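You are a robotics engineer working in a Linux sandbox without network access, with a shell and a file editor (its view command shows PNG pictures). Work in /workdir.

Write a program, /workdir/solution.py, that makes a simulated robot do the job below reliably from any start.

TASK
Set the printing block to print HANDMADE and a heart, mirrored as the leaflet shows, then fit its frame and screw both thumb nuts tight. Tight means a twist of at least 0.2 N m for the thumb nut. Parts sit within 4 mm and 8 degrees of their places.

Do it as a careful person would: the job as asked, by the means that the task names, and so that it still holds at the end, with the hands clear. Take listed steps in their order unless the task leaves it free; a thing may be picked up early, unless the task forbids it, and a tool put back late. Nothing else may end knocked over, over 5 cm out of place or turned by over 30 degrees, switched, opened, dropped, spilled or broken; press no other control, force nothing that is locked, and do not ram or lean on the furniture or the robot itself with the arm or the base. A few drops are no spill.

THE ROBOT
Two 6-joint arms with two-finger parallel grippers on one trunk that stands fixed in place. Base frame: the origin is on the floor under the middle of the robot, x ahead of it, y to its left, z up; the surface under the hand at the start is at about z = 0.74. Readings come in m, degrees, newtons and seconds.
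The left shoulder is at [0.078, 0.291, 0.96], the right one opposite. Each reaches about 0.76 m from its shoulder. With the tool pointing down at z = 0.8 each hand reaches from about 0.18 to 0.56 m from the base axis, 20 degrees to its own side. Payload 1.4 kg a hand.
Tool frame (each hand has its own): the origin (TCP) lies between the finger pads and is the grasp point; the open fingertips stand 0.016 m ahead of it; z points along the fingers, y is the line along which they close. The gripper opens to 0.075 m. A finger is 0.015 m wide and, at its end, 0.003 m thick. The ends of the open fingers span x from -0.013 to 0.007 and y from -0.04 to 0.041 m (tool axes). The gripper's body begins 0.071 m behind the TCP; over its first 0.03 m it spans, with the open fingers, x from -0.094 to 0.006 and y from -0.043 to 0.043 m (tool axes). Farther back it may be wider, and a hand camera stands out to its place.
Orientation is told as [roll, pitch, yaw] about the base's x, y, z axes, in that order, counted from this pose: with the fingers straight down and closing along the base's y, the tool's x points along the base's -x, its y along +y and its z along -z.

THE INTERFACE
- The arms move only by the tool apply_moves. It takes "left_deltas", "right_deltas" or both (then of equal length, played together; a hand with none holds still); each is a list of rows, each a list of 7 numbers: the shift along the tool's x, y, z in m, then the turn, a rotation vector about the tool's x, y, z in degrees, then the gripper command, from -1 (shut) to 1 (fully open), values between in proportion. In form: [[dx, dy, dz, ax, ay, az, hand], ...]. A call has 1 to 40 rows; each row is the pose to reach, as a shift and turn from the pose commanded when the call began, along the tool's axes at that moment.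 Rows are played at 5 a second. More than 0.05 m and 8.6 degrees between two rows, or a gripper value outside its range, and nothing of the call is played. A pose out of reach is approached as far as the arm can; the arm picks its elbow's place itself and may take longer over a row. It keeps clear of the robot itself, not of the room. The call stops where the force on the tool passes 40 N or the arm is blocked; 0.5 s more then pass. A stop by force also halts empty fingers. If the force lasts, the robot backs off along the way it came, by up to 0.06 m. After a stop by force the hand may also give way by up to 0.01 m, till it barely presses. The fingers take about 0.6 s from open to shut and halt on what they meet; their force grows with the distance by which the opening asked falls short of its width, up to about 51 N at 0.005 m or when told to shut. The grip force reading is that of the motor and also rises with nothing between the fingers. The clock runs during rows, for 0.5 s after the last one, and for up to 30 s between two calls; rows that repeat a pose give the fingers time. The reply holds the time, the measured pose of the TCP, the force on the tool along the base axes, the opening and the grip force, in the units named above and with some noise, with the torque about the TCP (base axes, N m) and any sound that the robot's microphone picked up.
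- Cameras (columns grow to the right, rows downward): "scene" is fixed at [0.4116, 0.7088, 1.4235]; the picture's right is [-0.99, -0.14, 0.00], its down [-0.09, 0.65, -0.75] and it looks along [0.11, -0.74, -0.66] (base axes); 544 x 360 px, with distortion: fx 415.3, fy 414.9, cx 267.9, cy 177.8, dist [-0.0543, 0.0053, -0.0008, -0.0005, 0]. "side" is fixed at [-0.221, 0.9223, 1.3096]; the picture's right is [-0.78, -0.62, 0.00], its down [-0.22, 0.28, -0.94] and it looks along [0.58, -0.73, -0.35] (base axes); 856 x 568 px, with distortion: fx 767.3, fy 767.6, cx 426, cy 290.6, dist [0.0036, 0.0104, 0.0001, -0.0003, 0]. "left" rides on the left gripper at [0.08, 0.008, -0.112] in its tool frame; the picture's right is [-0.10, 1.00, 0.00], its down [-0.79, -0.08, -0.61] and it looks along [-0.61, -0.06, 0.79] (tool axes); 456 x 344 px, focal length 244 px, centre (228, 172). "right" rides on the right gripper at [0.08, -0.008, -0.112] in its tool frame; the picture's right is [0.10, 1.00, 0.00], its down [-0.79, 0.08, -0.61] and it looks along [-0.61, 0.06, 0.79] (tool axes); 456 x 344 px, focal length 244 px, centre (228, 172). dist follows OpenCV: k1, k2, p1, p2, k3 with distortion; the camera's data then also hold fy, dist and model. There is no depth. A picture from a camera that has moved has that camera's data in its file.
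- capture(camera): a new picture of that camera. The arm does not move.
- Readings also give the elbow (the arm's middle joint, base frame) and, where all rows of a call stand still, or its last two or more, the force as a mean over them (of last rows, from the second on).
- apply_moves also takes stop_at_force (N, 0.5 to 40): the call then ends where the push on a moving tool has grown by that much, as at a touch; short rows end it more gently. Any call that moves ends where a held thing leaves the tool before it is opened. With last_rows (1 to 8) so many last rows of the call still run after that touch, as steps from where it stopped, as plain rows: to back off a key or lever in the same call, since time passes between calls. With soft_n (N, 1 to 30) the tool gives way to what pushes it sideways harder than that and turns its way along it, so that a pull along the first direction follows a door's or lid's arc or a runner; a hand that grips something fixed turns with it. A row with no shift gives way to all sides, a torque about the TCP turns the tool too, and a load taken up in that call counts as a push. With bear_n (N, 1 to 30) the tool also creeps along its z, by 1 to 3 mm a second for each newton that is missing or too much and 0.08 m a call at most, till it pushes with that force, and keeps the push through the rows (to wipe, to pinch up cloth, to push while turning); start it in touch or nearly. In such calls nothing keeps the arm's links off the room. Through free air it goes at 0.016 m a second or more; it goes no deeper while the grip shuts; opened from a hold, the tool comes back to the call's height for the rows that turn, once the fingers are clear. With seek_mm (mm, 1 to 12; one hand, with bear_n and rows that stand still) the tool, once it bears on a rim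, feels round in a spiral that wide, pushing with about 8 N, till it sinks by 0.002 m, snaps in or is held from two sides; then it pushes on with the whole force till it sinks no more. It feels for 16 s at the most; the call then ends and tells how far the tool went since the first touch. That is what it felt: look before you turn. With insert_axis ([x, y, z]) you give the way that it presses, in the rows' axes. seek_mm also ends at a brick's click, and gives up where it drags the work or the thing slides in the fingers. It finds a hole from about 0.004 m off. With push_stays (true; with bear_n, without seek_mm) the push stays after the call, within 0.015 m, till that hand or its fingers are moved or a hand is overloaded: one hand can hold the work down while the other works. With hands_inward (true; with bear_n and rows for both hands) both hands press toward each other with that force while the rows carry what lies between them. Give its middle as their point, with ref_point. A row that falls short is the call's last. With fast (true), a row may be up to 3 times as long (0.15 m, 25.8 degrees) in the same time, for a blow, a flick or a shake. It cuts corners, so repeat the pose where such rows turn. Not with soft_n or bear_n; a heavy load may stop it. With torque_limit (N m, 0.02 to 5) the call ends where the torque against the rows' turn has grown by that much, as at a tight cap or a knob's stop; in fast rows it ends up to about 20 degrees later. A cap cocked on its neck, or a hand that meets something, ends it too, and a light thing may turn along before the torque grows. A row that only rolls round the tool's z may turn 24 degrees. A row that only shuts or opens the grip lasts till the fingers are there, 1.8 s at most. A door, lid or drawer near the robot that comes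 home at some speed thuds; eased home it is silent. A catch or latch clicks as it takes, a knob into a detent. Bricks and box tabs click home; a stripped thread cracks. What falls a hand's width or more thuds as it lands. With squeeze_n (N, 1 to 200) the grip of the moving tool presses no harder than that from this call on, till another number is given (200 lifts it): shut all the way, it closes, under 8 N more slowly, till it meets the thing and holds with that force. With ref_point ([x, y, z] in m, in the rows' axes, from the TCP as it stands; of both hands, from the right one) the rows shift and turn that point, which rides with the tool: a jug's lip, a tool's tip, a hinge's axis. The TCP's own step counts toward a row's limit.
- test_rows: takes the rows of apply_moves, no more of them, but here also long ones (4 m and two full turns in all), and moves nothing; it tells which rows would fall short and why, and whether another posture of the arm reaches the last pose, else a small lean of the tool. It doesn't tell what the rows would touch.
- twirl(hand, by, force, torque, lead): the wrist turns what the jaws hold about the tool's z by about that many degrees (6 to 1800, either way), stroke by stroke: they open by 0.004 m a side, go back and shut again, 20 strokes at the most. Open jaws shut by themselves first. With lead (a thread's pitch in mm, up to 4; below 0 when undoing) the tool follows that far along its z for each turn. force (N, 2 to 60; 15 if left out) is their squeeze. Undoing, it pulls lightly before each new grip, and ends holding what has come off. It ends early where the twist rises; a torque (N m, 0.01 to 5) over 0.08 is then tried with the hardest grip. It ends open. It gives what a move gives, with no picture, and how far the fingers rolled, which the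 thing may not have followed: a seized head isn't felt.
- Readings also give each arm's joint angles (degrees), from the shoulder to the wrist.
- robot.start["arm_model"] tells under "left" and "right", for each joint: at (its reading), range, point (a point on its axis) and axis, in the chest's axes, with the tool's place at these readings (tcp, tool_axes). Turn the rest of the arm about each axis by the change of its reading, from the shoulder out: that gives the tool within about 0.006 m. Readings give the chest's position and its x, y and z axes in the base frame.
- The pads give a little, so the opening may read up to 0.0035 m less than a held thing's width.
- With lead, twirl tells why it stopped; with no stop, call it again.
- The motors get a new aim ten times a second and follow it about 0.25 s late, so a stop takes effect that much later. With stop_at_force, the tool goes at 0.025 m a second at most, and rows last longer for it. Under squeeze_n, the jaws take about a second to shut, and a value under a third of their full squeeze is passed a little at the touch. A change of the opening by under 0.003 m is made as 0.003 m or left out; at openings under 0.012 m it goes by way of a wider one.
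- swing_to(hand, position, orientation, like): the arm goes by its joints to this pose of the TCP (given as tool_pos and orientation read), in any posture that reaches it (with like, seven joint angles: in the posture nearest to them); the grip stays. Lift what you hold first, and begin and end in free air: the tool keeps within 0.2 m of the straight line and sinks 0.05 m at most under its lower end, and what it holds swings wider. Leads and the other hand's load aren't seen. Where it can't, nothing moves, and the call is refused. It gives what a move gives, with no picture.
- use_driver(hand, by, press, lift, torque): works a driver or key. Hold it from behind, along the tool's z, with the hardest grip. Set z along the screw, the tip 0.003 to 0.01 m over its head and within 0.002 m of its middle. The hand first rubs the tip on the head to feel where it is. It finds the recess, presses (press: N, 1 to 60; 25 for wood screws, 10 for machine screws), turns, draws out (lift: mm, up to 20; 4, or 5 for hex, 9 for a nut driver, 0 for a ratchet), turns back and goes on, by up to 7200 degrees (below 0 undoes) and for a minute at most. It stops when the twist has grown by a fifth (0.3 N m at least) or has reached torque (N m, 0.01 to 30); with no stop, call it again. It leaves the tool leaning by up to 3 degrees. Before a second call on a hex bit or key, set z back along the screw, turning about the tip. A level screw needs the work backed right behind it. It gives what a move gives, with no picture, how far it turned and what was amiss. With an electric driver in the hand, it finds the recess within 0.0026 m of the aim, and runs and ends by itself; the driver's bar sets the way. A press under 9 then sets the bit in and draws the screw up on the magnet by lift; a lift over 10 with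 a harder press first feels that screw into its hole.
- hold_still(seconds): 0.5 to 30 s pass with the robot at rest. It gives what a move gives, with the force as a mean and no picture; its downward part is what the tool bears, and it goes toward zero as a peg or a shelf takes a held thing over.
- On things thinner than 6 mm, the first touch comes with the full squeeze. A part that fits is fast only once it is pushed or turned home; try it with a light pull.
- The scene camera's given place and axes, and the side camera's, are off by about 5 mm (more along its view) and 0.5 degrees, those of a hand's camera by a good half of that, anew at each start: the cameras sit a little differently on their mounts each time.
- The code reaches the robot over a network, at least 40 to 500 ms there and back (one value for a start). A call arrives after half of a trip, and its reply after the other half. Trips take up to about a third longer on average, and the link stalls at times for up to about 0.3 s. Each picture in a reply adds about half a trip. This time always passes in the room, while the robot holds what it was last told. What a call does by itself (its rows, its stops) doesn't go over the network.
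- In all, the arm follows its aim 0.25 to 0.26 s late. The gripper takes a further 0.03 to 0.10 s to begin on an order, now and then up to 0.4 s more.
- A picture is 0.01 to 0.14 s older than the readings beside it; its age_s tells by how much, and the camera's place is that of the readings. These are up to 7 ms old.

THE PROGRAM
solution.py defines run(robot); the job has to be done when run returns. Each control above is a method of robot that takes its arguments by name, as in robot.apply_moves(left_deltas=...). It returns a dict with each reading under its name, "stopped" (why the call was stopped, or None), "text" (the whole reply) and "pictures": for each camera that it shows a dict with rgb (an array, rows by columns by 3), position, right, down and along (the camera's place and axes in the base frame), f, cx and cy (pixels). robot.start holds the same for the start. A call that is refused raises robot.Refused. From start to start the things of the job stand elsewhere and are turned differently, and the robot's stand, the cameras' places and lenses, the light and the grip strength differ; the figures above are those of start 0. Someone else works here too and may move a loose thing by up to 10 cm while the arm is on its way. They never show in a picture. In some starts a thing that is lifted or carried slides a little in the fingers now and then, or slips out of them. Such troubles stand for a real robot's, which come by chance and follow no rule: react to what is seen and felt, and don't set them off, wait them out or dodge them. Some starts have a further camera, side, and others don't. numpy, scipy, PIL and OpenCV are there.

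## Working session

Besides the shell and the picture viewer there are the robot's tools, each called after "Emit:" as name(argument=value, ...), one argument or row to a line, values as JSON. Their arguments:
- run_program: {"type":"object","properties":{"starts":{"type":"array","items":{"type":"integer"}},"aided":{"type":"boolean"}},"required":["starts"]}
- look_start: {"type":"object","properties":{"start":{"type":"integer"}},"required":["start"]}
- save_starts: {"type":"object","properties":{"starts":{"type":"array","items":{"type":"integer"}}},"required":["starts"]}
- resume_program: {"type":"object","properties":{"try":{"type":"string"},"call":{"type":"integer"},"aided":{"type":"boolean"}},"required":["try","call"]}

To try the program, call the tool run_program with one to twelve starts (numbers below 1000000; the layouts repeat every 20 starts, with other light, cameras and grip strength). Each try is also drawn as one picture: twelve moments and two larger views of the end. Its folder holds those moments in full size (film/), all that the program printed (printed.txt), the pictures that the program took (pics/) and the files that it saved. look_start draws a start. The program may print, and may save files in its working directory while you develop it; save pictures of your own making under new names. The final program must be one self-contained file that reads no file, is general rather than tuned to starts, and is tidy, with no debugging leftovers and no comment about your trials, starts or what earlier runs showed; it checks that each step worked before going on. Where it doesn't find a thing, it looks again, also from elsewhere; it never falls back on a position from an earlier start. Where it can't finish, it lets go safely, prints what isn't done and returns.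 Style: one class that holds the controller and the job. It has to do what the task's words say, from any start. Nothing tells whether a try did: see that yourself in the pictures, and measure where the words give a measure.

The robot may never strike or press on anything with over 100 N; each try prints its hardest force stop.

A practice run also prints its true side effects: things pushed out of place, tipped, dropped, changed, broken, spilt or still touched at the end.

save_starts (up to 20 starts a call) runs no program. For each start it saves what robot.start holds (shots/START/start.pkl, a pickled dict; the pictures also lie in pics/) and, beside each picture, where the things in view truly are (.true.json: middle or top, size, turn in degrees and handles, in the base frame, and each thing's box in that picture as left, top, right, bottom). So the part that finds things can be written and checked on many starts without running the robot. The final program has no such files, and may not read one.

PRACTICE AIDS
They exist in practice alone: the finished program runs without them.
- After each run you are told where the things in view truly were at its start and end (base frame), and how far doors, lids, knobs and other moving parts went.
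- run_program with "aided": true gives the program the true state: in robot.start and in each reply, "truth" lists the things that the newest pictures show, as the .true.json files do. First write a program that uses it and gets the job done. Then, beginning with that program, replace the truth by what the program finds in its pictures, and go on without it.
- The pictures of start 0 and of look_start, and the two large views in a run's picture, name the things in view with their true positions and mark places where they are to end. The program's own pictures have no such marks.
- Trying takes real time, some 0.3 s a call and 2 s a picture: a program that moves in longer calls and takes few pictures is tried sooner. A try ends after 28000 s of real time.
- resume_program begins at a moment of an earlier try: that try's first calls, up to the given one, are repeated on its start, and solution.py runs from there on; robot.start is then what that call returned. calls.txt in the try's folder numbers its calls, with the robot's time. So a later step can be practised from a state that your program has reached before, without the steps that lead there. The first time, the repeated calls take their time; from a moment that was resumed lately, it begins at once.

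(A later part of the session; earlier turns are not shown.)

```bash
cd /workdir && cut -c1-260 runs/035_start119/trace.txt | head -150
```

```text
0 STEP find the kit t0 wall 0
0 STEP look over the board t0 wall 3
1   move r 6 t3 miss [-0.6  0.7  1.1  0.2 -0.2  0. ] open 75.1 F [ 4. -2.  1.] Tz 0.07  
2   move l 11 t6 miss [-0.9  0.9 -0.5  0.   0.3  0. ] open 75.1 F [-7.  2. -1.] Tz 0.06  
3 look 1 l True 277 0.95 inn [ 9.9  1.1 -1.5 -0.4  1.2  2.1] 2.2s  [('board', None, 27, 0.55, False), ('block', None, 24, 0.54, False), ('nut', None, 18, 0.58, False)]
4   move l 6 t10 miss [-0.4 -0.9 -0.7 -0.3  0.3  0.3] open 75.1 F [-3.  1.  0.] Tz 0.06  
5 look 2 l True 303 0.91 inn [ 0.8  0.5  0.2  0.1 -0.1  0. ] 0.7s  [('board', None, 24, 0.5, False)]
6   move l 5 t13 miss [-0.1 -0.   1.2  0.4  0.  -0.2] open 75.1 F [-8.  2. -0.] Tz 0.03  
7 look 3 l True 207 0.91 inn [-0.1 -1.7 -0.5 -0.2  0.2 -0.1] 0.5s  [('board', None, 22, 0.5, False)]
8   move l 21 t18 miss [-0.5 -1.3 -1.7 -0.2 -0.1  0. ] open 75.1 F [ 1.  0. -2.] Tz 0.09  
9   move r 19 t23 miss [-0.1 -0.1 -1.2 -0.4  0.   0.2] open 75.1 F [-7. -3.  0.] Tz 0.06  
10 look 4 r True 236 0.72 inn [  5.3 -18.2   5.7  -2.4  -1.4  -3.2] 2.3s  [('board', None, 28, 0.55, False), ('holder', None, 110, 0.45, False), ('nut', None, 18, 0.55, False), ('block', 'E', 30, 0.5, False)]
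11   move r 7 t27 miss [-2.3 -1.9 -2.3  0.1  0.7 -0.3] open 75.1 F [0. 0. 1.] Tz -0.07  
12 look 5 r True 202 0.66 inn [ 1.5 -5.9 -0.5 -0.8 -1.2 -0.2] 2.3s  [('board', None, 23, 0.57, False), ('holder', None, 30, 0.5, False), ('frame', None, 73, 0.46, False), ('block', 'H', 19, 0.58, False), ('block', 'M', 27, 0.53, False)]
13   move r 5 t32 miss [ 0.1 -0.6 -0.1  0.  -0.   0.1] open 75.1 F [-9. -2.  1.] Tz 0.07  
14 look 6 r True 130 0.61 inn [ 2.8 -2.  -2.6  0.1 -0.   0.5] 0.8s  [('board', None, 22, 0.56, False), ('block', 'D', 29, 0.55, False)]
14 STEP set the H in place 1 t32 wall 51
14 PLAN block H right psi 9 slant 25 tilt -0 cost 0.10 [ -51. -163.    0.    0.    0.    2.] 0.2s
15   move r 7 t35 miss [ 0.   1.8  0.6  0.2 -0.   0. ] open 29.2 F [ 0. -0.  2.] Tz -0.06  
16 look 7 r True 205 0.8 inn [-1.  -1.2 -0.7  0.4  0.6  0.8] 1.6s  [('board', None, 26, 0.58, False), ('holder', None, 12, 0.33, False), ('block', 'H', 25, 0.56, False), ('block', 'D', 27, 0.6, False)]
17   move r 6 t39 miss [-0.2 -0.8 -1.2 -0.2  0.3  0. ] open 29.2 F [-9. -3.  1.] Tz 0.04  
18   move r 3 t40 miss [-0.1 -0.4 -1.2 -0.2  0.2 -0.1] open 29.2 F [1. 0. 1.] Tz 0.07  
19   move r 2 t42 miss [ 1.1 -0.2 -1.6 -0.1 -0.4 -0.1] open 15.2 F [1. 0. 1.] Tz 0.03  
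20   move r 6 t44 miss [ 1.3 -0.5  0.3  0.  -0.6 -0.1] open 15.2 F [ 0.  1. -4.] Tz 0.04  
21   move r 18 t48 miss [-1.5 -0.4 -0.4 -0.1  0.  -0.1] open 15.2 F [-4. -3.  1.] Tz 0.03  
22 look 8 r True 395 0.67 inn [-3.4  1.4 -1.2  0.6  0.5 -0. ] 1.8s ('held', 16, 0.62, array([-0.9,  0.1, -0.3,  0.1, -0.2,  0. ])) [('board', None, 30, 0.43, False), ('holder', None, 122, 0.41, False), ('block', 'A', 26, 0.43, False), ('block', 'K', 31, 0.2, F
23   move r 8 t52 miss [-0.   0.1 -0.  -0.   0.1  0.2] open 15.2 F [-4. -2.  3.] Tz 0.03  
24   move r 2 t54 miss [-0.1  0.6  0.4  0.   0.1  0.3] open 29.2 F [1. 1. 1.] Tz -0.02  
25   move r 6 t56 miss [ 1.6  0.2  0.7  0.3 -0.3  0.1] open 29.2 F [-0.  1. -3.] Tz -0.04  
26 look 9 r True 393 0.74 inn [ 0.1 -0.5  0.1  0.1  0.1 -0. ] 0.9s  [('board', None, 26, 0.55, False), ('holder', None, 114, 0.41, False), ('block', 'A', 28, 0.44, False), ('block', 'K', 31, 0.51, False)]
26 STEP set the H in place 1 t56 wall 89
27   move r 6 t59 miss [ 1.1  1.   0.6  0.2 -0.2  0.2] open 29.2 F [-0.  0. -3.] Tz -0.04  
27 PLAN block H left psi -86 slant 40 tilt 0 cost 0.00 None 0.1s
28   move r 19 t64 miss [-0.5  1.5  0.7  0.1 -0.1 -0.2] open 29.2 F [ 4. -1.  0.] Tz -0.06  
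29   move l 37 t72 miss [-0.2 -0.   0.5 -0.2 -0.2 -0.3] open 32.6 F [-2.  3.  1.] Tz 0.03  
30 look 10 l False 136 0.17 inn [0. 0. 0. 0. 0. 0.] 1.0s  [('board', None, 18, 0.18, False), ('holder', None, 13, 0.31, False), ('block', 'A', 9, 0.11, False), ('block', 'K', 11, 0.0, False), ('block', 'H', 30, 0.08, False), ('block', 'M', 23, 0.12, False), ('
31 look 11 l False 138 0.15 inn [0. 0. 0. 0. 0. 0.] 1.0s  [('board', None, 19, 0.18, False), ('holder', None, 13, 0.38, False), ('block', 'A', 9, 0.0, False), ('block', 'K', 11, 0.0, False), ('block', 'H', 30, 0.08, False), ('block', 'M', 23, 0.07, False), ('b
31 TROUBLE the block is not seen where it should be
31 STEP set the H in place 1 t72 wall 105
32   move l 6 t76 miss [ 0.2 -0.5 -1.2  0.  -0.1 -0.4] open 32.6 F [-0.  0. -3.] Tz 0.03  
33   move l 40 t85 miss [-1.7  0.6  1.2  0.   0.1  0.1] open 74.7 F [ 5.  1. -1.] Tz -0.03  
34   move l 6 t87 miss [-4.1  0.8 -1.4 -0.   0.6  0.3] open 74.7 F [-5. -1.  1.] Tz -0.03  
35 look 12 l True 181 0.8 inn [ 1.4 -1.5 -0.4 -0.2 -0.5  0.5] 0.9s  [('board', None, 16, 0.4, False), ('block', 'H', 0, 0.0, True)]
36   move l 25 t94 miss [-0.6  0.1  1.6  0.1 -0.1  0. ] open 74.7 F [4. 0. 0.] Tz 0.06  
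37   move r 25 t99 miss [-0.9 -1.  -0.7  0.1  0.2  0.1] open 74.7 F [-4. -1. -0.] Tz 0.01  
38 look 13 r True 184 0.63 inn [ 2.4  4.1  1.2  0.5 -0.4  0.2] 1.8s  [('board', None, 20, 0.5, False), ('holder', None, 27, 0.46, False), ('frame', None, 44, 0.51, False)]
38 PLAN block H left psi -86 slant 40 tilt 0 cost 0.00 None 0.1s
39   move r 25 t107 miss [-1.   0.8  0.2 -0.  -0.1  0. ] open 74.7 F [5. 0. 1.] Tz -0.01  
40   move l 37 t115 miss [ 1.5 -0.8  1.  -0.2 -0.3 -0.1] open 32.2 F [-5.  5.  1.] Tz 0.02  
41 look 14 l False 133 0.26 inn [0. 0. 0. 0. 0. 0.] 1.0s  [('board', None, 19, 0.42, False), ('block', 'A', 9, 0.22, False), ('block', 'H', 30, 0.15, False), ('block', 'M', 23, 0.04, False), ('block', 'E', 11, 0.18, False), ('block', 'D', 24, 0.0, False)]
42 look 15 l False 130 0.18 inn [0. 0. 0. 0. 0. 0.] 1.0s  [('board', None, 17, 0.27, False), ('holder', None, 13, 0.46, False), ('block', 'A', 9, 0.0, False), ('block', 'K', 11, 0.0, False), ('block', 'H', 22, 0.18, False), ('block', 'M', 23, 0.07, False), ('b
42 TROUBLE the block is not seen where it should be
42 STEP set the H in place 1 t115 wall 145
43   move l 6 t120 miss [ 0.4  0.1  0.3 -0.1 -0.1 -0.2] open 32.2 F [ 0.  0. -3.] Tz 0.06  
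44   move l 36 t128 miss [-2.2 -1.3  1.9  0.4  0.2 -0.1] open 32.2 F [3. 1. 1.] Tz -0.05  
45   move r 25 t133 miss [ 0.7 -0.5  0.2 -0.3 -0.1  0. ] open 74.7 F [-4. -0.  1.] Tz 0.06  
46 look 16 r True 180 0.67 inn [ 0.2 -0.2  0.   0.1  0.  -0. ] 1.6s  [('board', None, 20, 0.55, False), ('holder', None, 25, 0.43, False), ('frame', None, 38, 0.45, False)]
46 PLAN block H left psi -85 slant 40 tilt -0 cost 0.00 None 0.1s
47   move r 25 t141 miss [-0.4  0.   0.2 -0.   0.2 -0.2] open 74.7 F [ 3.  2. -0.] Tz -0.07  
48   move l 37 t149 miss [ 3.6 -1.2  2.6 -0.4 -0.4 -0. ] open 32.2 F [-6.  6.  1.] Tz 0.06  
49 look 17 l False 139 0.2 inn [0. 0. 0. 0. 0. 0.] 1.0s  [('board', None, 18, 0.33, False), ('holder', None, 12, 0.5, False), ('block', 'A', 13, 0.08, False), ('block', 'K', 7, 0.0, False), ('block', 'H', 30, 0.13, False), ('block', 'M', 23, 0.07, False), ('bl
50 look 18 l False 138 0.27 inn [0. 0. 0. 0. 0. 0.] 0.9s  [('board', None, 21, 0.48, False), ('block', 'A', 9, 0.22, False), ('block', 'K', 11, 0.55, False), ('block', 'H', 28, 0.14, False), ('block', 'M', 23, 0.0, False), ('block', 'E', 10, 0.1, False), ('blo
50 TROUBLE the block is not seen where it should be
50 STEP set the H in place 1 t149 wall 172
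51   move l 37 t159 miss [-2.5  0.2  2.6  0.1  0.1  0.3] open 32.2 F [3. 2. 0.] Tz -0.04  
52   move r 25 t165 miss [ 0.7  0.7 -0.3  0.1 -0.1  0.2] open 74.7 F [-3. -1.  0.] Tz 0.07  
53 look 19 r True 182 0.66 inn [-0.   0.   0.1  0.1 -0.   0. ] 1.6s  [('board', None, 20, 0.55, False), ('holder', None, 26, 0.5, False), ('frame', None, 41, 0.51, False)]
53 PLAN block H left psi -86 slant 40 tilt -0 cost 0.00 None 0.1s
54   move r 25 t173 miss [-1.1  0.2  1.  -0.  -0.   0. ] open 74.7 F [ 2.  1. -0.] Tz -0.03  
55   move l 37 t181 miss [-0.3  0.7  0.2 -0.1 -0.1 -0. ] open 32.2 F [0. 0. 2.] Tz 0.09  
56 look 20 l False 147 0.25 inn [0. 0. 0. 0. 0. 0.] 1.0s  [('board', None, 18, 0.42, False), ('block', 'A', 13, 0.15, False), ('block', 'K', 11, 0.55, False), ('block', 'H', 34, 0.06, False), ('block', 'M', 23, 0.1, False), ('block', 'E', 11, 0.09, False), ('b
57 look 21 l False 137 0.15 inn [0. 0. 0. 0. 0. 0.] 1.0s  [('board', None, 15, 0.17, False), ('holder', None, 12, 0.58, False), ('block', 'A', 14, 0.14, False), ('block', 'K', 11, 0.0, False), ('block', 'H', 26, 0.04, False), ('block', 'M', 23, 0.11, False), (
57 TROUBLE the block is not seen where it should be
57 STEP set the H in place 1 t181 wall 198
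58   move l 6 t185 miss [ 0.5 -0.6 -0.8  0.   0.1 -0.1] open 32.2 F [ 0. -1. -3.] Tz 0.03  
59   move l 36 t193 miss [-2.2  0.1  2.9  0.1 -0.1  0.1] open 32.2 F [ 4.  0. -0.] Tz -0.07  
61   move r 25 t200 miss [ 0.1 -0.4 -1.   0.  -0.2 -0.1] open 74.7 F [-6.  0. -0.] Tz 0.06  
62 look 23 r True 160 0.64 inn [ 0.2 -0.1  0.1  0.2  0.1 -0. ] 1.7s  [('board', None, 18, 0.5, False), ('frame', None, 35, 0.4, False), ('nut', None, 10, 0.0, True)]
63   move r 26 t208 miss [-1.5  0.   0.2 -0.1  0.2 -0.2] open 74.7 F [-9. -2. -1.] Tz -0.04  
64 look 24 r True 167 0.74 inn [ 0.8  0.3 -1.   0.1  0.2  0.2] 1.3s  [('holder', None, 13, 0.5, False), ('frame', None, 87, 0.5, False), ('nut', None, 0, 0.0, True)]
65   move r 26 t215 miss [ 0.7  0.1  0.1 -0.1  0.  -0. ] open 74.7 F [ 8.  1. -1.] Tz 0.04  
66 look 25 r True 158 0.68 inn [ 1.4  1.5 -0.2 -0.1 -0.2  0.2] 1.3s  [('holder', None, 22, 0.21, False), ('frame', None, 17, 0.28, False), ('nut', None, 0, 0.0, True)]
67   move r 10 t220 miss [-0.5 -0.6 -1.1 -0.1  0.2  0.1] open 74.7 F [-7. -3.  0.] Tz -0.05  
68 look 26 r True 232 0.48 inn [ 1.2  0.6 -0.4  0.1  0.2  0.2] 2.8s  [('board', None, 10, 0.0, False), ('holder', None, 128, 0.13, False)]
69   move r 23 t228 miss [ 0.7 -1.2 -1.2  0.2 -0.3  0. ] open 74.7 F [ 5. -1.  1.] Tz -0.06  
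70   move l 21 t233 miss [-0.7  1.2 -1.4  0.4  0.   0. ] open 74.7 F [-6.  4. -1.] Tz -0.07  
71 look 27 l True 414 0.73 inn [-0.9  0.9  0.3  0.1  0.1 -0.1] 1.7s  [('board', None, 20, 0.46, False), ('nut', None, 18, 0.56, False)]
72   move l 7 t237 miss [ 0.4 -1.  -0.3 -0.2 -0.   0.2] open 74.7 F [ 0. -1.  2.] Tz 0.06  
73 look 28 l True 335 0.92 inn [ 0.3  0.8 -0.2  0.  -0.  -0.1] 0.5s  [('board', None, 24, 0.5, False)]
74   move l 5 t239 miss [-1.   1.3 -1.5  0.2  0.4 -0.1] open 74.7 F [-8.  1.  1.] Tz 0.03  
75 look 29 l True 207 0.9 inn [ 0.  -1.   0.1 -0.1  0.  -0.1] 0.4s  [('board', None, 22, 0.5, False)]
76   move l 21 t245 miss [-0.5 -1.3  0.  -0.1 -0.2 -0. ] open 74.7 F [4. 1. 0.] Tz 0.07  
77   move r 19 t249 miss [-0.1  0.1  0.4  0.1 -0.   0.1] open 74.7 F [-8. -3. -0.] Tz 0.07  
78 look 30 r True 418 0.67 inn [-2.  -1.6 -1.2  0.3  0.2  0.2] 1.5s  [('board', None, 30, 0.5, False), ('holder', None, 141, 0.48, False), ('nut', None, 18, 0.44, False)]
79   move r 7 t253 miss [-0.7  0.6 -0.3  0.2  0.3 -0.2] open 74.7 F [-9. -2. -1.] Tz -0.04  
80 look 31 r True 245 0.76 inn [ 1.  -0.7 -0.1  0.2  0.1  0. ] 1.4s  [('board', None, 22, 0.5, False), ('holder', None, 39, 0.36, False)]
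81   move r 5 t256 miss [ 0.8  0.1  0.1 -0.4 -0.2 -0.1] open 74.7 F [-3. -1.  2.] Tz -0.04  
82 look 32 r True 135 0.77 inn [ 1.1  0.1  0.3  0.2  0.2 -0. ] 0.9s  [('holder', None, 4, 0.0, False), ('block', 'D', 35, 0.54, False)]
82 STEP set the H in place 1 t256 wall 265
82 PLAN block H left psi -86 slant 40 tilt -0 cost 0.00 None 0.1s
83   move r 21 t262 miss [ 0.8 -0.1 -0.2  0.1 -0.1 -0. ] open 74.7 F [ 4. -2.  0.] Tz -0.06  
84   move l 37 t271 miss [ 0.2  0.   0.3 -0.3 -0.1 -0. ] open 31.8 F [-5.  5.  2.] Tz 0.06  
85 look 33 l False 135 0.17 inn [0. 0. 0. 0. 0. 0.] 1.1s  [('board', None, 16, 0.2, False), ('holder', None, 13, 0.38, False), ('block', 'A', 12, 0.08, False), ('block', 'K', 11, 0.0, False), ('block', 'H', 26, 0.16, False), ('block', 'M', 23, 0.07, False), ('
86 look 34 l False 139 0.25 inn [0. 0. 0. 0. 0. 0.] 0.8s  [('board', None, 20, 0.46, False), ('block', 'A', 9, 0.11, False), ('block', 'K', 11, 0.55, False), ('block', 'H', 30, 0.11, False), ('block', 'M', 23, 0.0, False), ('block', 'E', 10, 0.1, False), ('blo
86 TROUBLE the block is not seen where it should be
86 STEP set the H in place 1 t271 wall 277
87   move l 6 t275 miss [-0.3 -0.9 -0.2 -0.1  0.1 -0.1] open 31.8 F [-0.  1. -4.] Tz 0.04  
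88   move l 36 t283 miss [-0.6 -0.   1.   0.2 -0.1  0.1] open 31.8 F [ 2.  0. -1.] Tz -0.05  
89   move r 25 t288 miss [-0.5 -0.  -0.5  0.  -0.2  0.3] open 74.7 F [-5. -0.  1.] Tz 0.01  
90 look 35 r True 185 0.77 inn [-0.  -0.6  0.6  0.2 -0.2 -0. ] 1.3s  [('board', None, 20, 0.45, False), ('holder', None, 25, 0.5, False)]
90 PLAN block H left psi -86 slant 40 tilt 0 cost 0.00 None 0.1s
91   move r 25 t296 miss [-0.9  1.1  1.   0.1 -0.   0. ] open 74.7 F [5. 0. 0.] Tz -0.04  
92   move l 37 t304 miss [ 1.3 -0.9  1.6 -0.3 -0.3  0. ] open 31.8 F [-0.  0.  2.] Tz 0.06  
93 look 36 l False 140 0.23 inn [0. 0. 0. 0. 0. 0.] 1.1s  [('board', None, 19, 0.38, False), ('block', 'A', 9, 0.22, False), ('block', 'K', 6, 0.5, False), ('block', 'H', 34, 0.13, False), ('block', 'M', 23, 0.0, False), ('block', 'E', 13, 0.08, False), ('bloc
94 look 37 l False 130 0.18 inn [0. 0. 0. 0. 0. 0.] 1.1s  [('board', None, 18, 0.23, False), ('holder', None, 12, 0.33, False), ('block', 'A', 10, 0.0, False), ('block', 'K', 11, 0.0, False), ('block', 'H', 22, 0.14, False), ('block', 'M', 23, 0.12, False), ('
94 TROUBLE the block is not seen where it should be
94 STEP set the H in place 1 t304 wall 301
95   move l 6 t308 miss [ 0.1 -0.8 -0.4  0.   0.1 -0.1] open 31.8 F [ 4. -3. -2.] Tz 0.03  
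96   move l 36 t316 miss [-1.4  1.   2.3  0.2 -0.1  0.2] open 31.8 F [ 4.  0. -0.] Tz -0.04  
97   move r 25 t322 miss [ 1.7 -0.8 -1.  -0.2  0.  -0.1] open 74.7 F [-3. -1. -0.] Tz 0.04  
98 look 38 r True 177 0.79 inn [-0.  -0.3 -0.1  0.1  0.   0. ] 1.3s  [('board', None, 19, 0.42, False), ('holder', None, 25, 0.5, False)]
98 PLAN block H left psi -85 slant 40 tilt -0 cost 0.00 None 0.1s
99   move r 25 t329 miss [-1.1  0.7  0.3  0.1  0.3 -0.2] open 74.7 F [ 1.  1. -0.] Tz -0.07  
100   move l 37 t337 miss [-1.8 -0.  -1.2 -0.   0.2 -0.2] open 31.8 F [-5.  7.  1.] Tz 0.03  
101 look 39 l False 136 0.17 inn [0. 0. 0. 0. 0. 0.] 1.0s  [('board', None, 17, 0.2, False), ('holder', None, 12, 0.5, False), ('block', 'A', 15, 0.2, False), ('block', 'K', 5, 0.0, False), ('block', 'H', 30, 0.04, False), ('block', 'M', 23, 0.07, False), ('bl
102 look 40 l False 132 0.2 inn [0. 0. 0. 0. 0. 0.] 1.0s  [('board', None, 16, 0.25, False), ('holder', None, 12, 0.5, False), ('block', 'A', 13, 0.08, False), ('block', 'K', 5, 0.0, False), ('block', 'H', 26, 0.2, False), ('block', 'M', 23, 0.07, False), ('bl
102 TROUBLE the block is not seen where it should be
102 STEP set the H in place 1 t337 wall 324
103   move l 6 t342 miss [ 0.3  0.1 -1.3 -0.2  0.1 -0.1] open 31.8 F [ 0. -1. -4.] Tz 0.04  
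104   move l 36 t350 miss [-1.1 -0.   2.8  0.2 -0.1  0.1] open 31.8 F [4. 2. 0.] Tz -0.03  
106   move r 25 t357 miss [-0.7  0.4  0.3 -0.  -0.2  0.2] open 74.7 F [-2. -2.  2.] Tz 0.03  
107 look 42 r True 164 0.66 inn [-0.2  0.2 -0.1  0.   0.1  0. ] 1.7s  [('board', None, 18, 0.5, False), ('nut', None, 12, 0.0, True)]
108   move r 26 t365 miss [-0.3 -1.   0.4  0.   0.2 -0.1] open 74.7 F [-9. -3. -2.] Tz -0.04  
109 look 43 r True 177 0.85 inn [0.1 0.4 0.1 0.3 0.1 0.1] 1.0s  [('holder', None, 14, 0.5, False), ('block', 'D', 28, 0.57, False), ('nut', None, 0, 0.0, True)]
110   move r 26 t372 miss [-1.1 -0.8  0.8 -0.   0.   0.3] open 74.7 F [-4. -1. -1.] Tz 0.03  
111 look 44 r True 173 0.77 inn [ 0.6  1.3  0.4  0.  -0.1  0.2] 1.0s  [('holder', None, 22, 0.29, False), ('nut', None, 0, 0.0, True)]
112   move r 10 t376 miss [ 0.7  1.5 -0.5 -0.1 -0.  -0.1] open 74.7 F [-8. -4.  0.] Tz -0.05  
113 look 45 r True 247 0.45 inn [ 0.8  0.4 -0.5  0.1  0.1  0.2] 3.2s  [('board', None, 10, 0.0, False), ('holder', None, 131, 0.14, False), ('nut', None, 17, 0.0, True)]
114   move r 23 t384 miss [ 0.7 -0.8 -0.7 -0.1 -0.3 -0.2] open 74.7 F [ 5. -1.  0.] Tz -0.08  
115   move l 21 t389 miss [ 0.9  1.9 -0.4  0.1  0.1  0.1] open 75.1 F [-6.  3. -0.] Tz -0.03  
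116 look 46 l True 409 0.73 inn [-0.1  0.5  0.   0.1  0.1 -0. ] 2.1s  [('board', None, 22, 0.46, False), ('block', 'T', 20, 0.58, False), ('nut', None, 0, 0.0, True), ('nut', None, 18, 0.51, False)]
117   move l 7 t394 miss [-1.3 -0.2  0.7 -0.   0.1  0.1] open 75.1 F [-7.  1.  0.] Tz 0.07  
118 look 47 l True 328 0.92 inn [ 0.3  0.4 -0.1 -0.1 -0.  -0.1] 0.7s  [('board', None, 24, 0.5, False), ('nut', None, 0, 0.0, True)]
119   move l 5 t396 miss [ 0.6  0.2  1.7  0.2 -0.2 -0. ] open 75.1 F [-2.  0.  1.] Tz 0.04  
120 look 48 l True 198 0.89 inn [ 0.5 -0.9  0.  -0.1 -0.1 -0.2] 0.5s  [('board', None, 22, 0.5, False), ('nut', None, 0, 0.0, True)]
121   move l 21 t402 miss [-0.6 -2.2 -0.1 -0.  -0.1  0.1] open 75.1 F [ 3.  1. -0.] Tz 0.06  
122   move r 19 t406 miss [ 0.1  0.8 -1.5  0.   0.1 -0.1] open 74.7 F [3. 1. 2.] Tz 0.07  
123 look 49 r True 419 0.66 inn [-2.  -0.9 -1.6  0.1  0.1  0.2] 2.2s  [('board', None, 30, 0.5, False), ('holder', None, 137, 0.46, False), ('nut', None, 17, 0.47, False)]
124   move r 7 t411 miss [-1.1  0.1  1.6  0.1  0.2 -0.1] open 74.7 F [-9. -2.  1.] Tz -0.09  
125 look 50 r True 243 0.78 inn [ 1.  -1.1  0.   0.1 -0.  -0.1] 1.4s  [('board', None, 22, 0.5, False), ('holder', None, 40, 0.38, False)]
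```

```bash
cd /workdir && cat src/p0_head.py src/p1_geom.py
```

```text
"""Sets the printing block: nine type blocks, the locking frame and two thumb nuts.

An edge model of the kit is fitted to every picture, so each grip and each insertion is aimed
from what is seen, and the arms' own errors are learned on the way. Poses are 4x4 matrices.
The world frame is the base frame raised to the top of the project board.
"""
from collections import Counter
from functools import lru_cache, partial
from itertools import combinations, product

import cv2
import numpy as np
from scipy.linalg import block_diag
from scipy.ndimage import gaussian_filter1d
from scipy.spatial import ConvexHull
from scipy.spatial.transform import Rotation

MM = 0.001
DEG = np.pi / 180
GAMMA = 2.2

# Materials and how they look beside the board: log brightness, log(red / green), log(green / blue).
TABLE, BOARD, WALNUT, BEECH, PAD, METAL, BRASS, STEEL, FINGER, HOLE, CRADLE, NAVY, RED = range(13)
LOOKS = np.array([[0.55, 0.10, -0.09], [0.0, 0.0, 0.0], [-0.55, 0.45, 0.14], [-0.2, 0.32, 0.32], [0.5, 0.13, -0.02],
                  [0.55, 0.10, -0.09], [-0.15, 0.31, 0.68], [0.25, 0.12, -0.08], [-0.65, 0.11, -0.08],
                  [-1.3, 0.15, 0.1], [-0.85, 0.0, 0.0], [-0.8, 0.05, -0.45], [-0.2, 1.3, -0.1]])
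LOOK_WIDTHS = np.array([0.4, 0.06, 0.08])
MAIN_MATERIAL = {"board": BOARD, "holder": WALNUT, "frame": METAL, "block": BEECH, "nut": BRASS}
CRADLE_TOP, SLOT_FLOOR, HOLDER_TOP, FRAME_TOP, THREAD_TOP, STUD_TOP, PAD_TOP = np.array([12, 12, 24, 30, 36, 39, 46]) * MM
STUDS = np.array([[0, 110, 0], [0, -110, 0]]) * MM
ALSO_SHOWS = {BOARD: [CRADLE], CRADLE: [BOARD], PAD: [TABLE, NAVY, RED], METAL: [PAD], TABLE: [PAD, FINGER]}

# The raised type as seen from above with its top up: strokes in mm, to the right and up.
GLYPHS = {"H": [[(-4.1, -7), (-4.1, 7)], [(4.1, -7), (4.1, 7)], [(-4, 0), (4, 0)]],
          "A": [[(-4.8, -7), (0, 6.7), (4.8, -7)], [(-3, -2.4), (3, -2.4)]],
          "N": [[(-4, 6.7), (-4, -6.7), (4, 6.7), (4, -6.7)]],
          "D": [[(4, 6.2), (0, 6.2), (-3.3, 4), (-4.4, 0), (-3.3, -4), (0, -6.2), (4, -6.2), (4, 6.2)]],
          "M": [[(-5, -7), (-5, 6.7), (0, -2), (5, 6.7), (5, -7)]],
          "E": [[(-4.4, 6.2), (3.7, 6.2), (3.7, -6.2), (-4.4, -6.2)], [(3.7, 0), (-3, 0)]],
          "K": [[(4, 7), (4, -7)], [(-4, 6.3), (2, 0.5), (-4, -6.5)]],
          "L": [[(4, 7), (4, -6.2), (-4.4, -6.2)]],
          "T": [[(-5.3, 6.2), (5.3, 6.2)], [(0, 6.2), (0, -7)]],
          "heart": [[(0, -5.2), (-5.2, 1.6), (-4.6, 4), (-2.6, 4.7), (0, 3.6), (2.6, 4.7), (4.6, 4), (5.2, 1.6), (0, -5.2)]]}
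SAME_UPSIDE_DOWN = "H", "N"

G = dict(hx=29.85, hy=128, hz=24, sx=12.6, sy=73, sz=11.8, ty=110, tr=3, tz=39,
         fx=12, fy=7.75, fz=12, f0=0.6, mx=8.9, my=7.75, mz=31.7, px=8.6, py=7.55, pz=33.8,
         ax=21.85, ay=126, az=5.6, wx=9.8, wy=73.6, orr=3.6, nr=12.5, nz=11.8, n0=4, nh=3.4,
         bx=148.8, by=319.2, bz=8)


def shift(x=0.0, y=0.0, z=0.0):
    pose = np.eye(4)
    pose[:3, 3] = x, y, z
    return pose


def turn(x=0.0, y=0.0, z=0.0):
    pose = np.eye(4)
    pose[:3, :3] = cv2.Rodrigues(np.array([x, y, z], float))[0]
    return pose


def inverse(pose):
    result = np.eye(4)
    result[:3, :3] = pose[:3, :3].T
    result[:3, 3] = -pose[:3, :3].T @ pose[:3, 3]
    return result


def moved(pose, step):
    """The pose shifted, and turned about its own origin, by six numbers in the parent's axes."""
    result = turn(*step[3:]) @ pose
    result[:3, 3] = pose[:3, 3] + step[:3]
    return result


def step_to(pose, goal):
    """The six numbers that move one pose to another."""
    return np.r_[goal[:3, 3] - pose[:3, 3], Rotation.from_matrix(goal[:3, :3] @ pose[:3, :3].T).as_rotvec()]


def apply(pose, points):
    return np.asarray(points) @ pose[:3, :3].T + pose[:3, 3]


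def raised(pose, height):
    return shift(0, 0, height) @ pose


def tilt_of(pose):
    return np.arccos(np.clip(pose[..., 2, 2], -1, 1))


def eased(count):
    """So many shares of a way, up to 1, that begin and end gently."""
    shares = np.linspace(0, 1, count + 1)[1:]
    return shares * shares * (3 - 2 * shares)


def yaw_of(pose):
    return np.arctan2(pose[1, 0] - pose[0, 1], pose[0, 0] + pose[1, 1])


def wrap(angle):
    return (angle + np.pi) % (2 * np.pi) - np.pi


def spread(x, y, z, roll, pitch, yaw):
    """A covariance from spreads in mm and degrees."""
    return np.diag(np.square([x * MM, y * MM, z * MM, roll * DEG, pitch * DEG, yaw * DEG]) + 1e-12)


def grid(*axes):
    return np.stack(np.meshgrid(*axes), -1).reshape(-1, len(axes))


DOWN = turn(0, np.pi, 0)
BOARD_HEIGHT, BOARD_THICKNESS, FULL_OPENING = 0.748, 0.008, 0.075
LEAST_BEND, GIVE_PER_NEWTON = 19 * DEG, 0.19 * MM
FRICTION = np.array([0.06, 0.32, 0.12, 0.45, 0.55, 0.5]) * DEG
BACKLASH = np.array([0.125, 0.065, 0, 0, 0.025, 0.03]) * DEG
HAND_WEIGHT_AT = np.array([-0.04, 0, -0.11, 1])

# An arm's errors: joint offsets, joint flex per N m, its base, its camera's mount, and play that changes as it moves.
OFFSETS, FLEX, BASE, MOUNT, PLAY = (slice(k, k + 6) for k in range(0, 30, 6))
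ERROR_SPREADS = np.r_[np.array([1, 1.5, 1.5, 2.5, 2, 2]) * DEG, np.array([0.1, 0.3, 0.5, 1.5, 2, 1]) * DEG,
                      [8 * MM] * 3, [0.5 * DEG] * 3, [1 * MM] * 3, [0.3 * DEG] * 3, [0.9 * MM] * 3, [0.25 * DEG] * 3]
FADING = np.array([15, 15, 25, 30, 30, 60]) * DEG


class Trouble(Exception):
    """A step did not go as planned."""


class Record:
    """A bundle of named values."""

    def __init__(self, **values):
        self.__dict__.update(values)


def box(x0, x1, y0, y1, z0, z1):
    return grid([x0, x1], [y0, y1], [z0, z1]).astype(float)


def ring(x, y, radius, z, count=16):
    angles = np.arange(count) * 2 * np.pi / count
    return np.c_[x + radius * np.cos(angles), y + radius * np.sin(angles), np.full(count, z)]


def drum(x, y, radius, z0, z1):
    return np.vstack([ring(x, y, radius, z0), ring(x, y, radius, z1)])


def corners(half_x, half_y, z):
    return np.array([[-half_x, -half_y, z], [half_x, -half_y, z], [half_x, half_y, z], [-half_x, half_y, z]], float)


def loop(points):
    return list(zip(points, np.roll(points, -1, axis=0)))


def oblong(half_x, half_y, z):
    return loop(corners(half_x, half_y, z))


def circle(x, y, radius, z, count=16):
    return loop(ring(x, y, radius / np.cos(np.pi / count), z, count))


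def posts(half_x, half_y, z0, z1):
    return list(zip(corners(half_x, half_y, z0), corners(half_x, half_y, z1)))


def walls(outer_x, outer_y, inner_x, inner_y, z0, z1):
    return [box(-outer_x, -inner_x, -outer_y, outer_y, z0, z1), box(inner_x, outer_x, -outer_y, outer_y, z0, z1),
            box(-outer_x, outer_x, -outer_y, -inner_y, z0, z1), box(-outer_x, outer_x, inner_y, outer_y, z0, z1)]


def make_shape(solids, edges=(), piece=8.0):
    """A rigid shape from convex solids (corners in mm, material) and the edges that show on it."""
    parts, faces = [], {}
    for points, material in solids:
        planes = np.unique(ConvexHull(points * MM).equations.round(7), axis=0)
        flat = len(planes) == 6 and material not in (PAD, FINGER)
        keys = [(material, *plane.round(5)) if flat else material for plane in planes]
        parts.append(Record(planes=planes, material=material, corners=points * MM,
                            faces=np.array([faces.setdefault(key, len(faces)) for key in keys])))
    pieces = []
    for start, end in edges:
        cuts = np.linspace(start, end, max(1, round(np.linalg.norm(end - start) / piece)) + 1)
        pieces += zip(cuts[:-1], cuts[1:])
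    points = np.vstack([part.corners for part in parts])
    low, high = points.min(0), points.max(0)
    return Record(parts=parts, pieces=np.array(pieces).reshape(-1, 2, 3) * MM, corners=points,
                  middle=(low + high) / 2, radius=np.linalg.norm(high - low) / 2)


def make_shapes(g):
    g = Record(**g)
    shapes = {}
    shapes["board"] = make_shape([(box(-g.bx, g.bx, -g.by, g.by, -0.01, 0), BOARD)], oblong(g.bx, g.by, 0), 20)
    shapes["cradle"] = make_shape([(box(-32, 32, y - 5, y + 5, 0, 11.9), CRADLE) for y in (-70, 70)])
    shapes["holder"] = make_shape(
        [(b, WALNUT) for b in walls(g.hx, g.hy, g.sx, g.sy, 0, g.hz) + [box(-g.hx, g.hx, -g.hy, g.hy, 0, g.sz)]]
        + [(drum(0, y, g.tr, g.hz, g.tz), STEEL) for y in (-g.ty, g.ty)],
        oblong(g.hx, g.hy, g.hz) + oblong(g.hx, g.hy, 0) + posts(g.hx, g.hy, 0, g.hz)
        + oblong(g.sx, g.sy, g.hz) + oblong(g.sx, g.sy, g.sz), 8.3)
    shapes["block"] = make_shape(
        [(box(-g.fx, g.fx, -g.fy, g.fy, g.f0, g.fz), BEECH), (box(-10, 10, -6, 6, 0, g.f0), BEECH), (box(-g.mx, g.mx, -g.my, g.my, g.fz, g.mz), BEECH),
         (box(-g.px, g.px, -g.py, g.py, g.mz, g.pz), PAD), (box(-7, 7, -5.5, 5.5, g.pz, 36), PAD)],
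        oblong(g.fx, g.fy, g.f0) + oblong(g.fx, g.fy, g.fz) + posts(g.fx, g.fy, g.f0, g.fz)
        + posts(g.mx, g.my, g.fz, g.mz) + oblong(g.px, g.py, g.mz) + oblong(g.px, g.py, g.pz), 5.7)
    shapes["type"] = Record(**{**vars(shapes["block"]), "pieces": np.zeros((0, 2, 3))})
    shapes["frame"] = make_shape(
        [(b, METAL) for b in walls(g.ax, g.ay, g.wx, g.wy, 0, g.az)]
        + [(drum(0, y, g.orr, g.az - 1, g.az + 0.01), HOLE) for y in (-g.ty, g.ty)],
        oblong(g.ax, g.ay, g.az) + oblong(g.ax, g.ay, 0) + oblong(g.wx, g.wy, g.az)
        + circle(0, g.ty, g.orr, g.az, 8) + circle(0, -g.ty, g.orr, g.az, 8), 8.3)
    shapes["nut"] = make_shape(
        [(drum(0, 0, g.nr, g.n0, g.nz), BRASS), (drum(0, 0, 7, 0, g.n0), BRASS), (drum(0, 0, g.nh, -0.01, g.nz + 0.01), HOLE)],
        circle(0, 0, g.nr, g.nz) + circle(0, 0, g.nr, g.n0))
    return shapes


SHAPES = make_shapes(G)

# A finger in slices along the tool's z (mm): z, front x, back x, thickness at the front and at the back.
FINGER_SLICES = np.array([[16, 5.7, 1, 2.3, 2], [13, 6, -5.5, 2.6, 2], [8, 6, -10, 3.3, 2], [3, 6, -13, 4.0, 2],
                          [-9, 6, -24.5, 6.2, 3], [-20.5, 6, -35, 9.6, 5], [-49.6, 6, -62, 21.7, 16], [-69, 6, -80, 25, 22]])


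@lru_cache(maxsize=None)
def hand_shape(opening_mm, outlined=False):
    """The fingers at this opening, the palm and the camera, in the tool frame."""
    solids = [(box(*sides), FINGER) for sides in ((-94, 8, -64, 64, -107, -57), (88, 108, -18, 18, -135, -112), (-85, 0, -45, 45, -220, -107))]
    edges = []
    for side in (-1, 1):
        slices = [(np.array([[front, 0, z], [front, thick, z], [back, thin, z], [back, 0, z]]) + [0, opening_mm / 2, 0]) * [1, side, 1]
                  for z, front, back, thick, thin in FINGER_SLICES]
        solids += [(np.vstack(pair), FINGER) for pair in zip(slices[:-1], slices[1:])]
        edges += [(a[k], b[k]) for a, b in zip(slices[:5], slices[1:6]) for k in (1, 3)]
    return make_shape(solids, edges if outlined else (), 4.0)


@lru_cache(maxsize=None)
def glyph_image(letter):
    """The letter's ink over the pad, at 2 pixels a mm."""
    image = np.zeros((128, 112), np.float32)
    strokes = [np.round(np.array(stroke) * [8, -8] + [55.5, 63.5]).astype(np.int32) for stroke in GLYPHS[letter]]
    cv2.polylines(image, strokes, False, 1.0, 18)
    if letter == "heart":
        cv2.fillPoly(image, strokes, 1.0)
    return cv2.GaussianBlur(cv2.resize(image, (28, 32), interpolation=cv2.INTER_AREA), (0, 0), 1.0)



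@lru_cache(maxsize=None)
def skin(shape):
    """Points all over a shape, for telling how near it comes to others."""
    points = []
    for part in shape.parts:
        for start, end in combinations(part.corners, 2):
            points.append(np.linspace(start, end, int(np.linalg.norm(end - start) / (6 * MM)) + 2))
    points = np.vstack([shape.corners] + points)
    return points[np.unique((points / (3 * MM)).round(), axis=0, return_index=True)[1]]


def hand_pose(point, heading, lean, tilt=0.0, tool_point=(0, 0, 0)):
    """The tool's pose with its tool_point at this point (mm). Its heading, its lean about the line
    along which the fingers close, and its tilt about the y axis are in degrees."""
    return (shift(*np.multiply(point, MM)) @ turn(0, -tilt * DEG, 0) @ turn(0, 0, heading * DEG) @ DOWN
            @ turn(0, lean * DEG, 0) @ shift(*np.multiply(tool_point, -MM)))


def finger_margin(grip):
    """How far the fingers stay from the side of a block that faces the row set before it."""
    points = apply(grip, skin(hand_shape(18)))
    return points[points[:, 2] < 35 * MM, 1].min() + 7.8 * MM


def above_floor(grip, opening_mm, gap):
    """The grip, raised until the hand stays this far above the plane on which the part stands."""
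    return raised(grip, max(0, gap - apply(grip, hand_shape(opening_mm).corners)[:, 2].min()))


def make_grips():
    """For each kind of part the ways to hold it. Those with a finite fitting cost for an arm serve to put it in its place."""
    grips = {"block": [], "frame": [], "nut": []}

    def add(kind, pose, width, cost, fitting):
        grips[kind].append(Record(pose=pose, width=width * MM, cost=cost, fitting=np.broadcast_to(fitting, 2)))

    for heading, lean, back in product((0, 90, 180, -90), range(-130, 111, 15), (0, 6)):
        add("block", hand_pose((0, 0, 28), heading, lean, 0, (-1.5, 0, 8 + back)), 18 if heading % 180 else 15.6, 0.1 + back / 20, np.inf)
    for heading, lean in (-90, -40), (-90, -25), (90, -25), (90, -10):
        pose = hand_pose((0, 0, 17.5), heading, lean, 0, FINGERTIP)
        add("block", shift(0, 3.5 * MM - finger_margin(pose)) @ pose, 18, 0.0, 0.3 * (heading > 0))
    for heading, lean, tilt, depth, aside in product((90, -90), (-40, -25, -5, 15), range(-16, 17, 2), (0, 2, 3.5, 5, 7), (0, 20, 40)):
        low = abs(22 * np.sin(abs(tilt) * DEG) - 2.8) + depth
        point = np.array([0, -aside * np.sign(heading), 2.8]) + low * np.array([np.sin(tilt * DEG), 0, -np.cos(tilt * DEG)])
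        pose = hand_pose(point, heading, lean, tilt, FINGERTIP)
        if depth or abs(tilt) < 3:
            add("frame", pose if depth else above_floor(pose, 58, 1 * MM), 44, abs(tilt) / 15 + (7 - depth) / 5 + aside / 50,
                np.where((heading == np.array([-90, 90])) & (lean < -20), (lean + 40) / 50, np.inf))
    for heading, lean in product(range(0, 360, 30), range(-135, 136, 15)):
        pose = hand_pose((0, 0, 6), heading, lean, 0, (0, 0, 13.5))
        add("nut", above_floor(pose, 25, 2.5 * MM) if abs(lean) < 35 else pose, 24.5, 0.0, 0.0 if lean in (0, -15, -30) else np.inf)
    return grips


FINGERTIP, WEDGE = (5.5, 0, 16), np.array([0.37, 0, 0.93])
FINGER_ROOM, HOVER, TRAVEL_HEIGHT = 7 * MM, 35 * MM, 70 * MM
APPROACHES = {"block": shift(0, 9 * MM, 22 * MM) @ turn(0, -15 * DEG, 0)}
GRIPS = make_grips()
SQUEEZE = {"block": 30, "frame": 45, "nut": 20}
SLIDES = {"block": spread(4, 0.5, 4, 1, 8, 1), "frame": spread(3, 0.5, 3, 0.5, 3, 0.5), "nut": spread(2.5, 0.5, 1.5, 0.5, 0.5, 0)}
UPRIGHT = (np.eye(4),)
RESTS = {"holder": UPRIGHT, "frame": UPRIGHT, "block": UPRIGHT + (turn(90 * DEG, 0, 0), turn(0, 98 * DEG, 0)),
         "nut": UPRIGHT + (turn(90 * DEG, 0, 0),)}

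# The type from the robot's right to its left, tops away from the robot, and the places in the holder.
TYPE = "H", "A", "N", "D", "M", "A", "D", "E", "heart"
BLOCK_WIDTH, NUT_WIDTH, THREAD_PITCH = 15.6 * MM, 24.5 * MM, 1 * MM
SURELY_TIGHT, WELL_TIGHT = 0.28, 0.36
PLACES = [shift(0, (k - 4) * 16 * MM, SLOT_FLOOR) for k in range(len(TYPE))]
```

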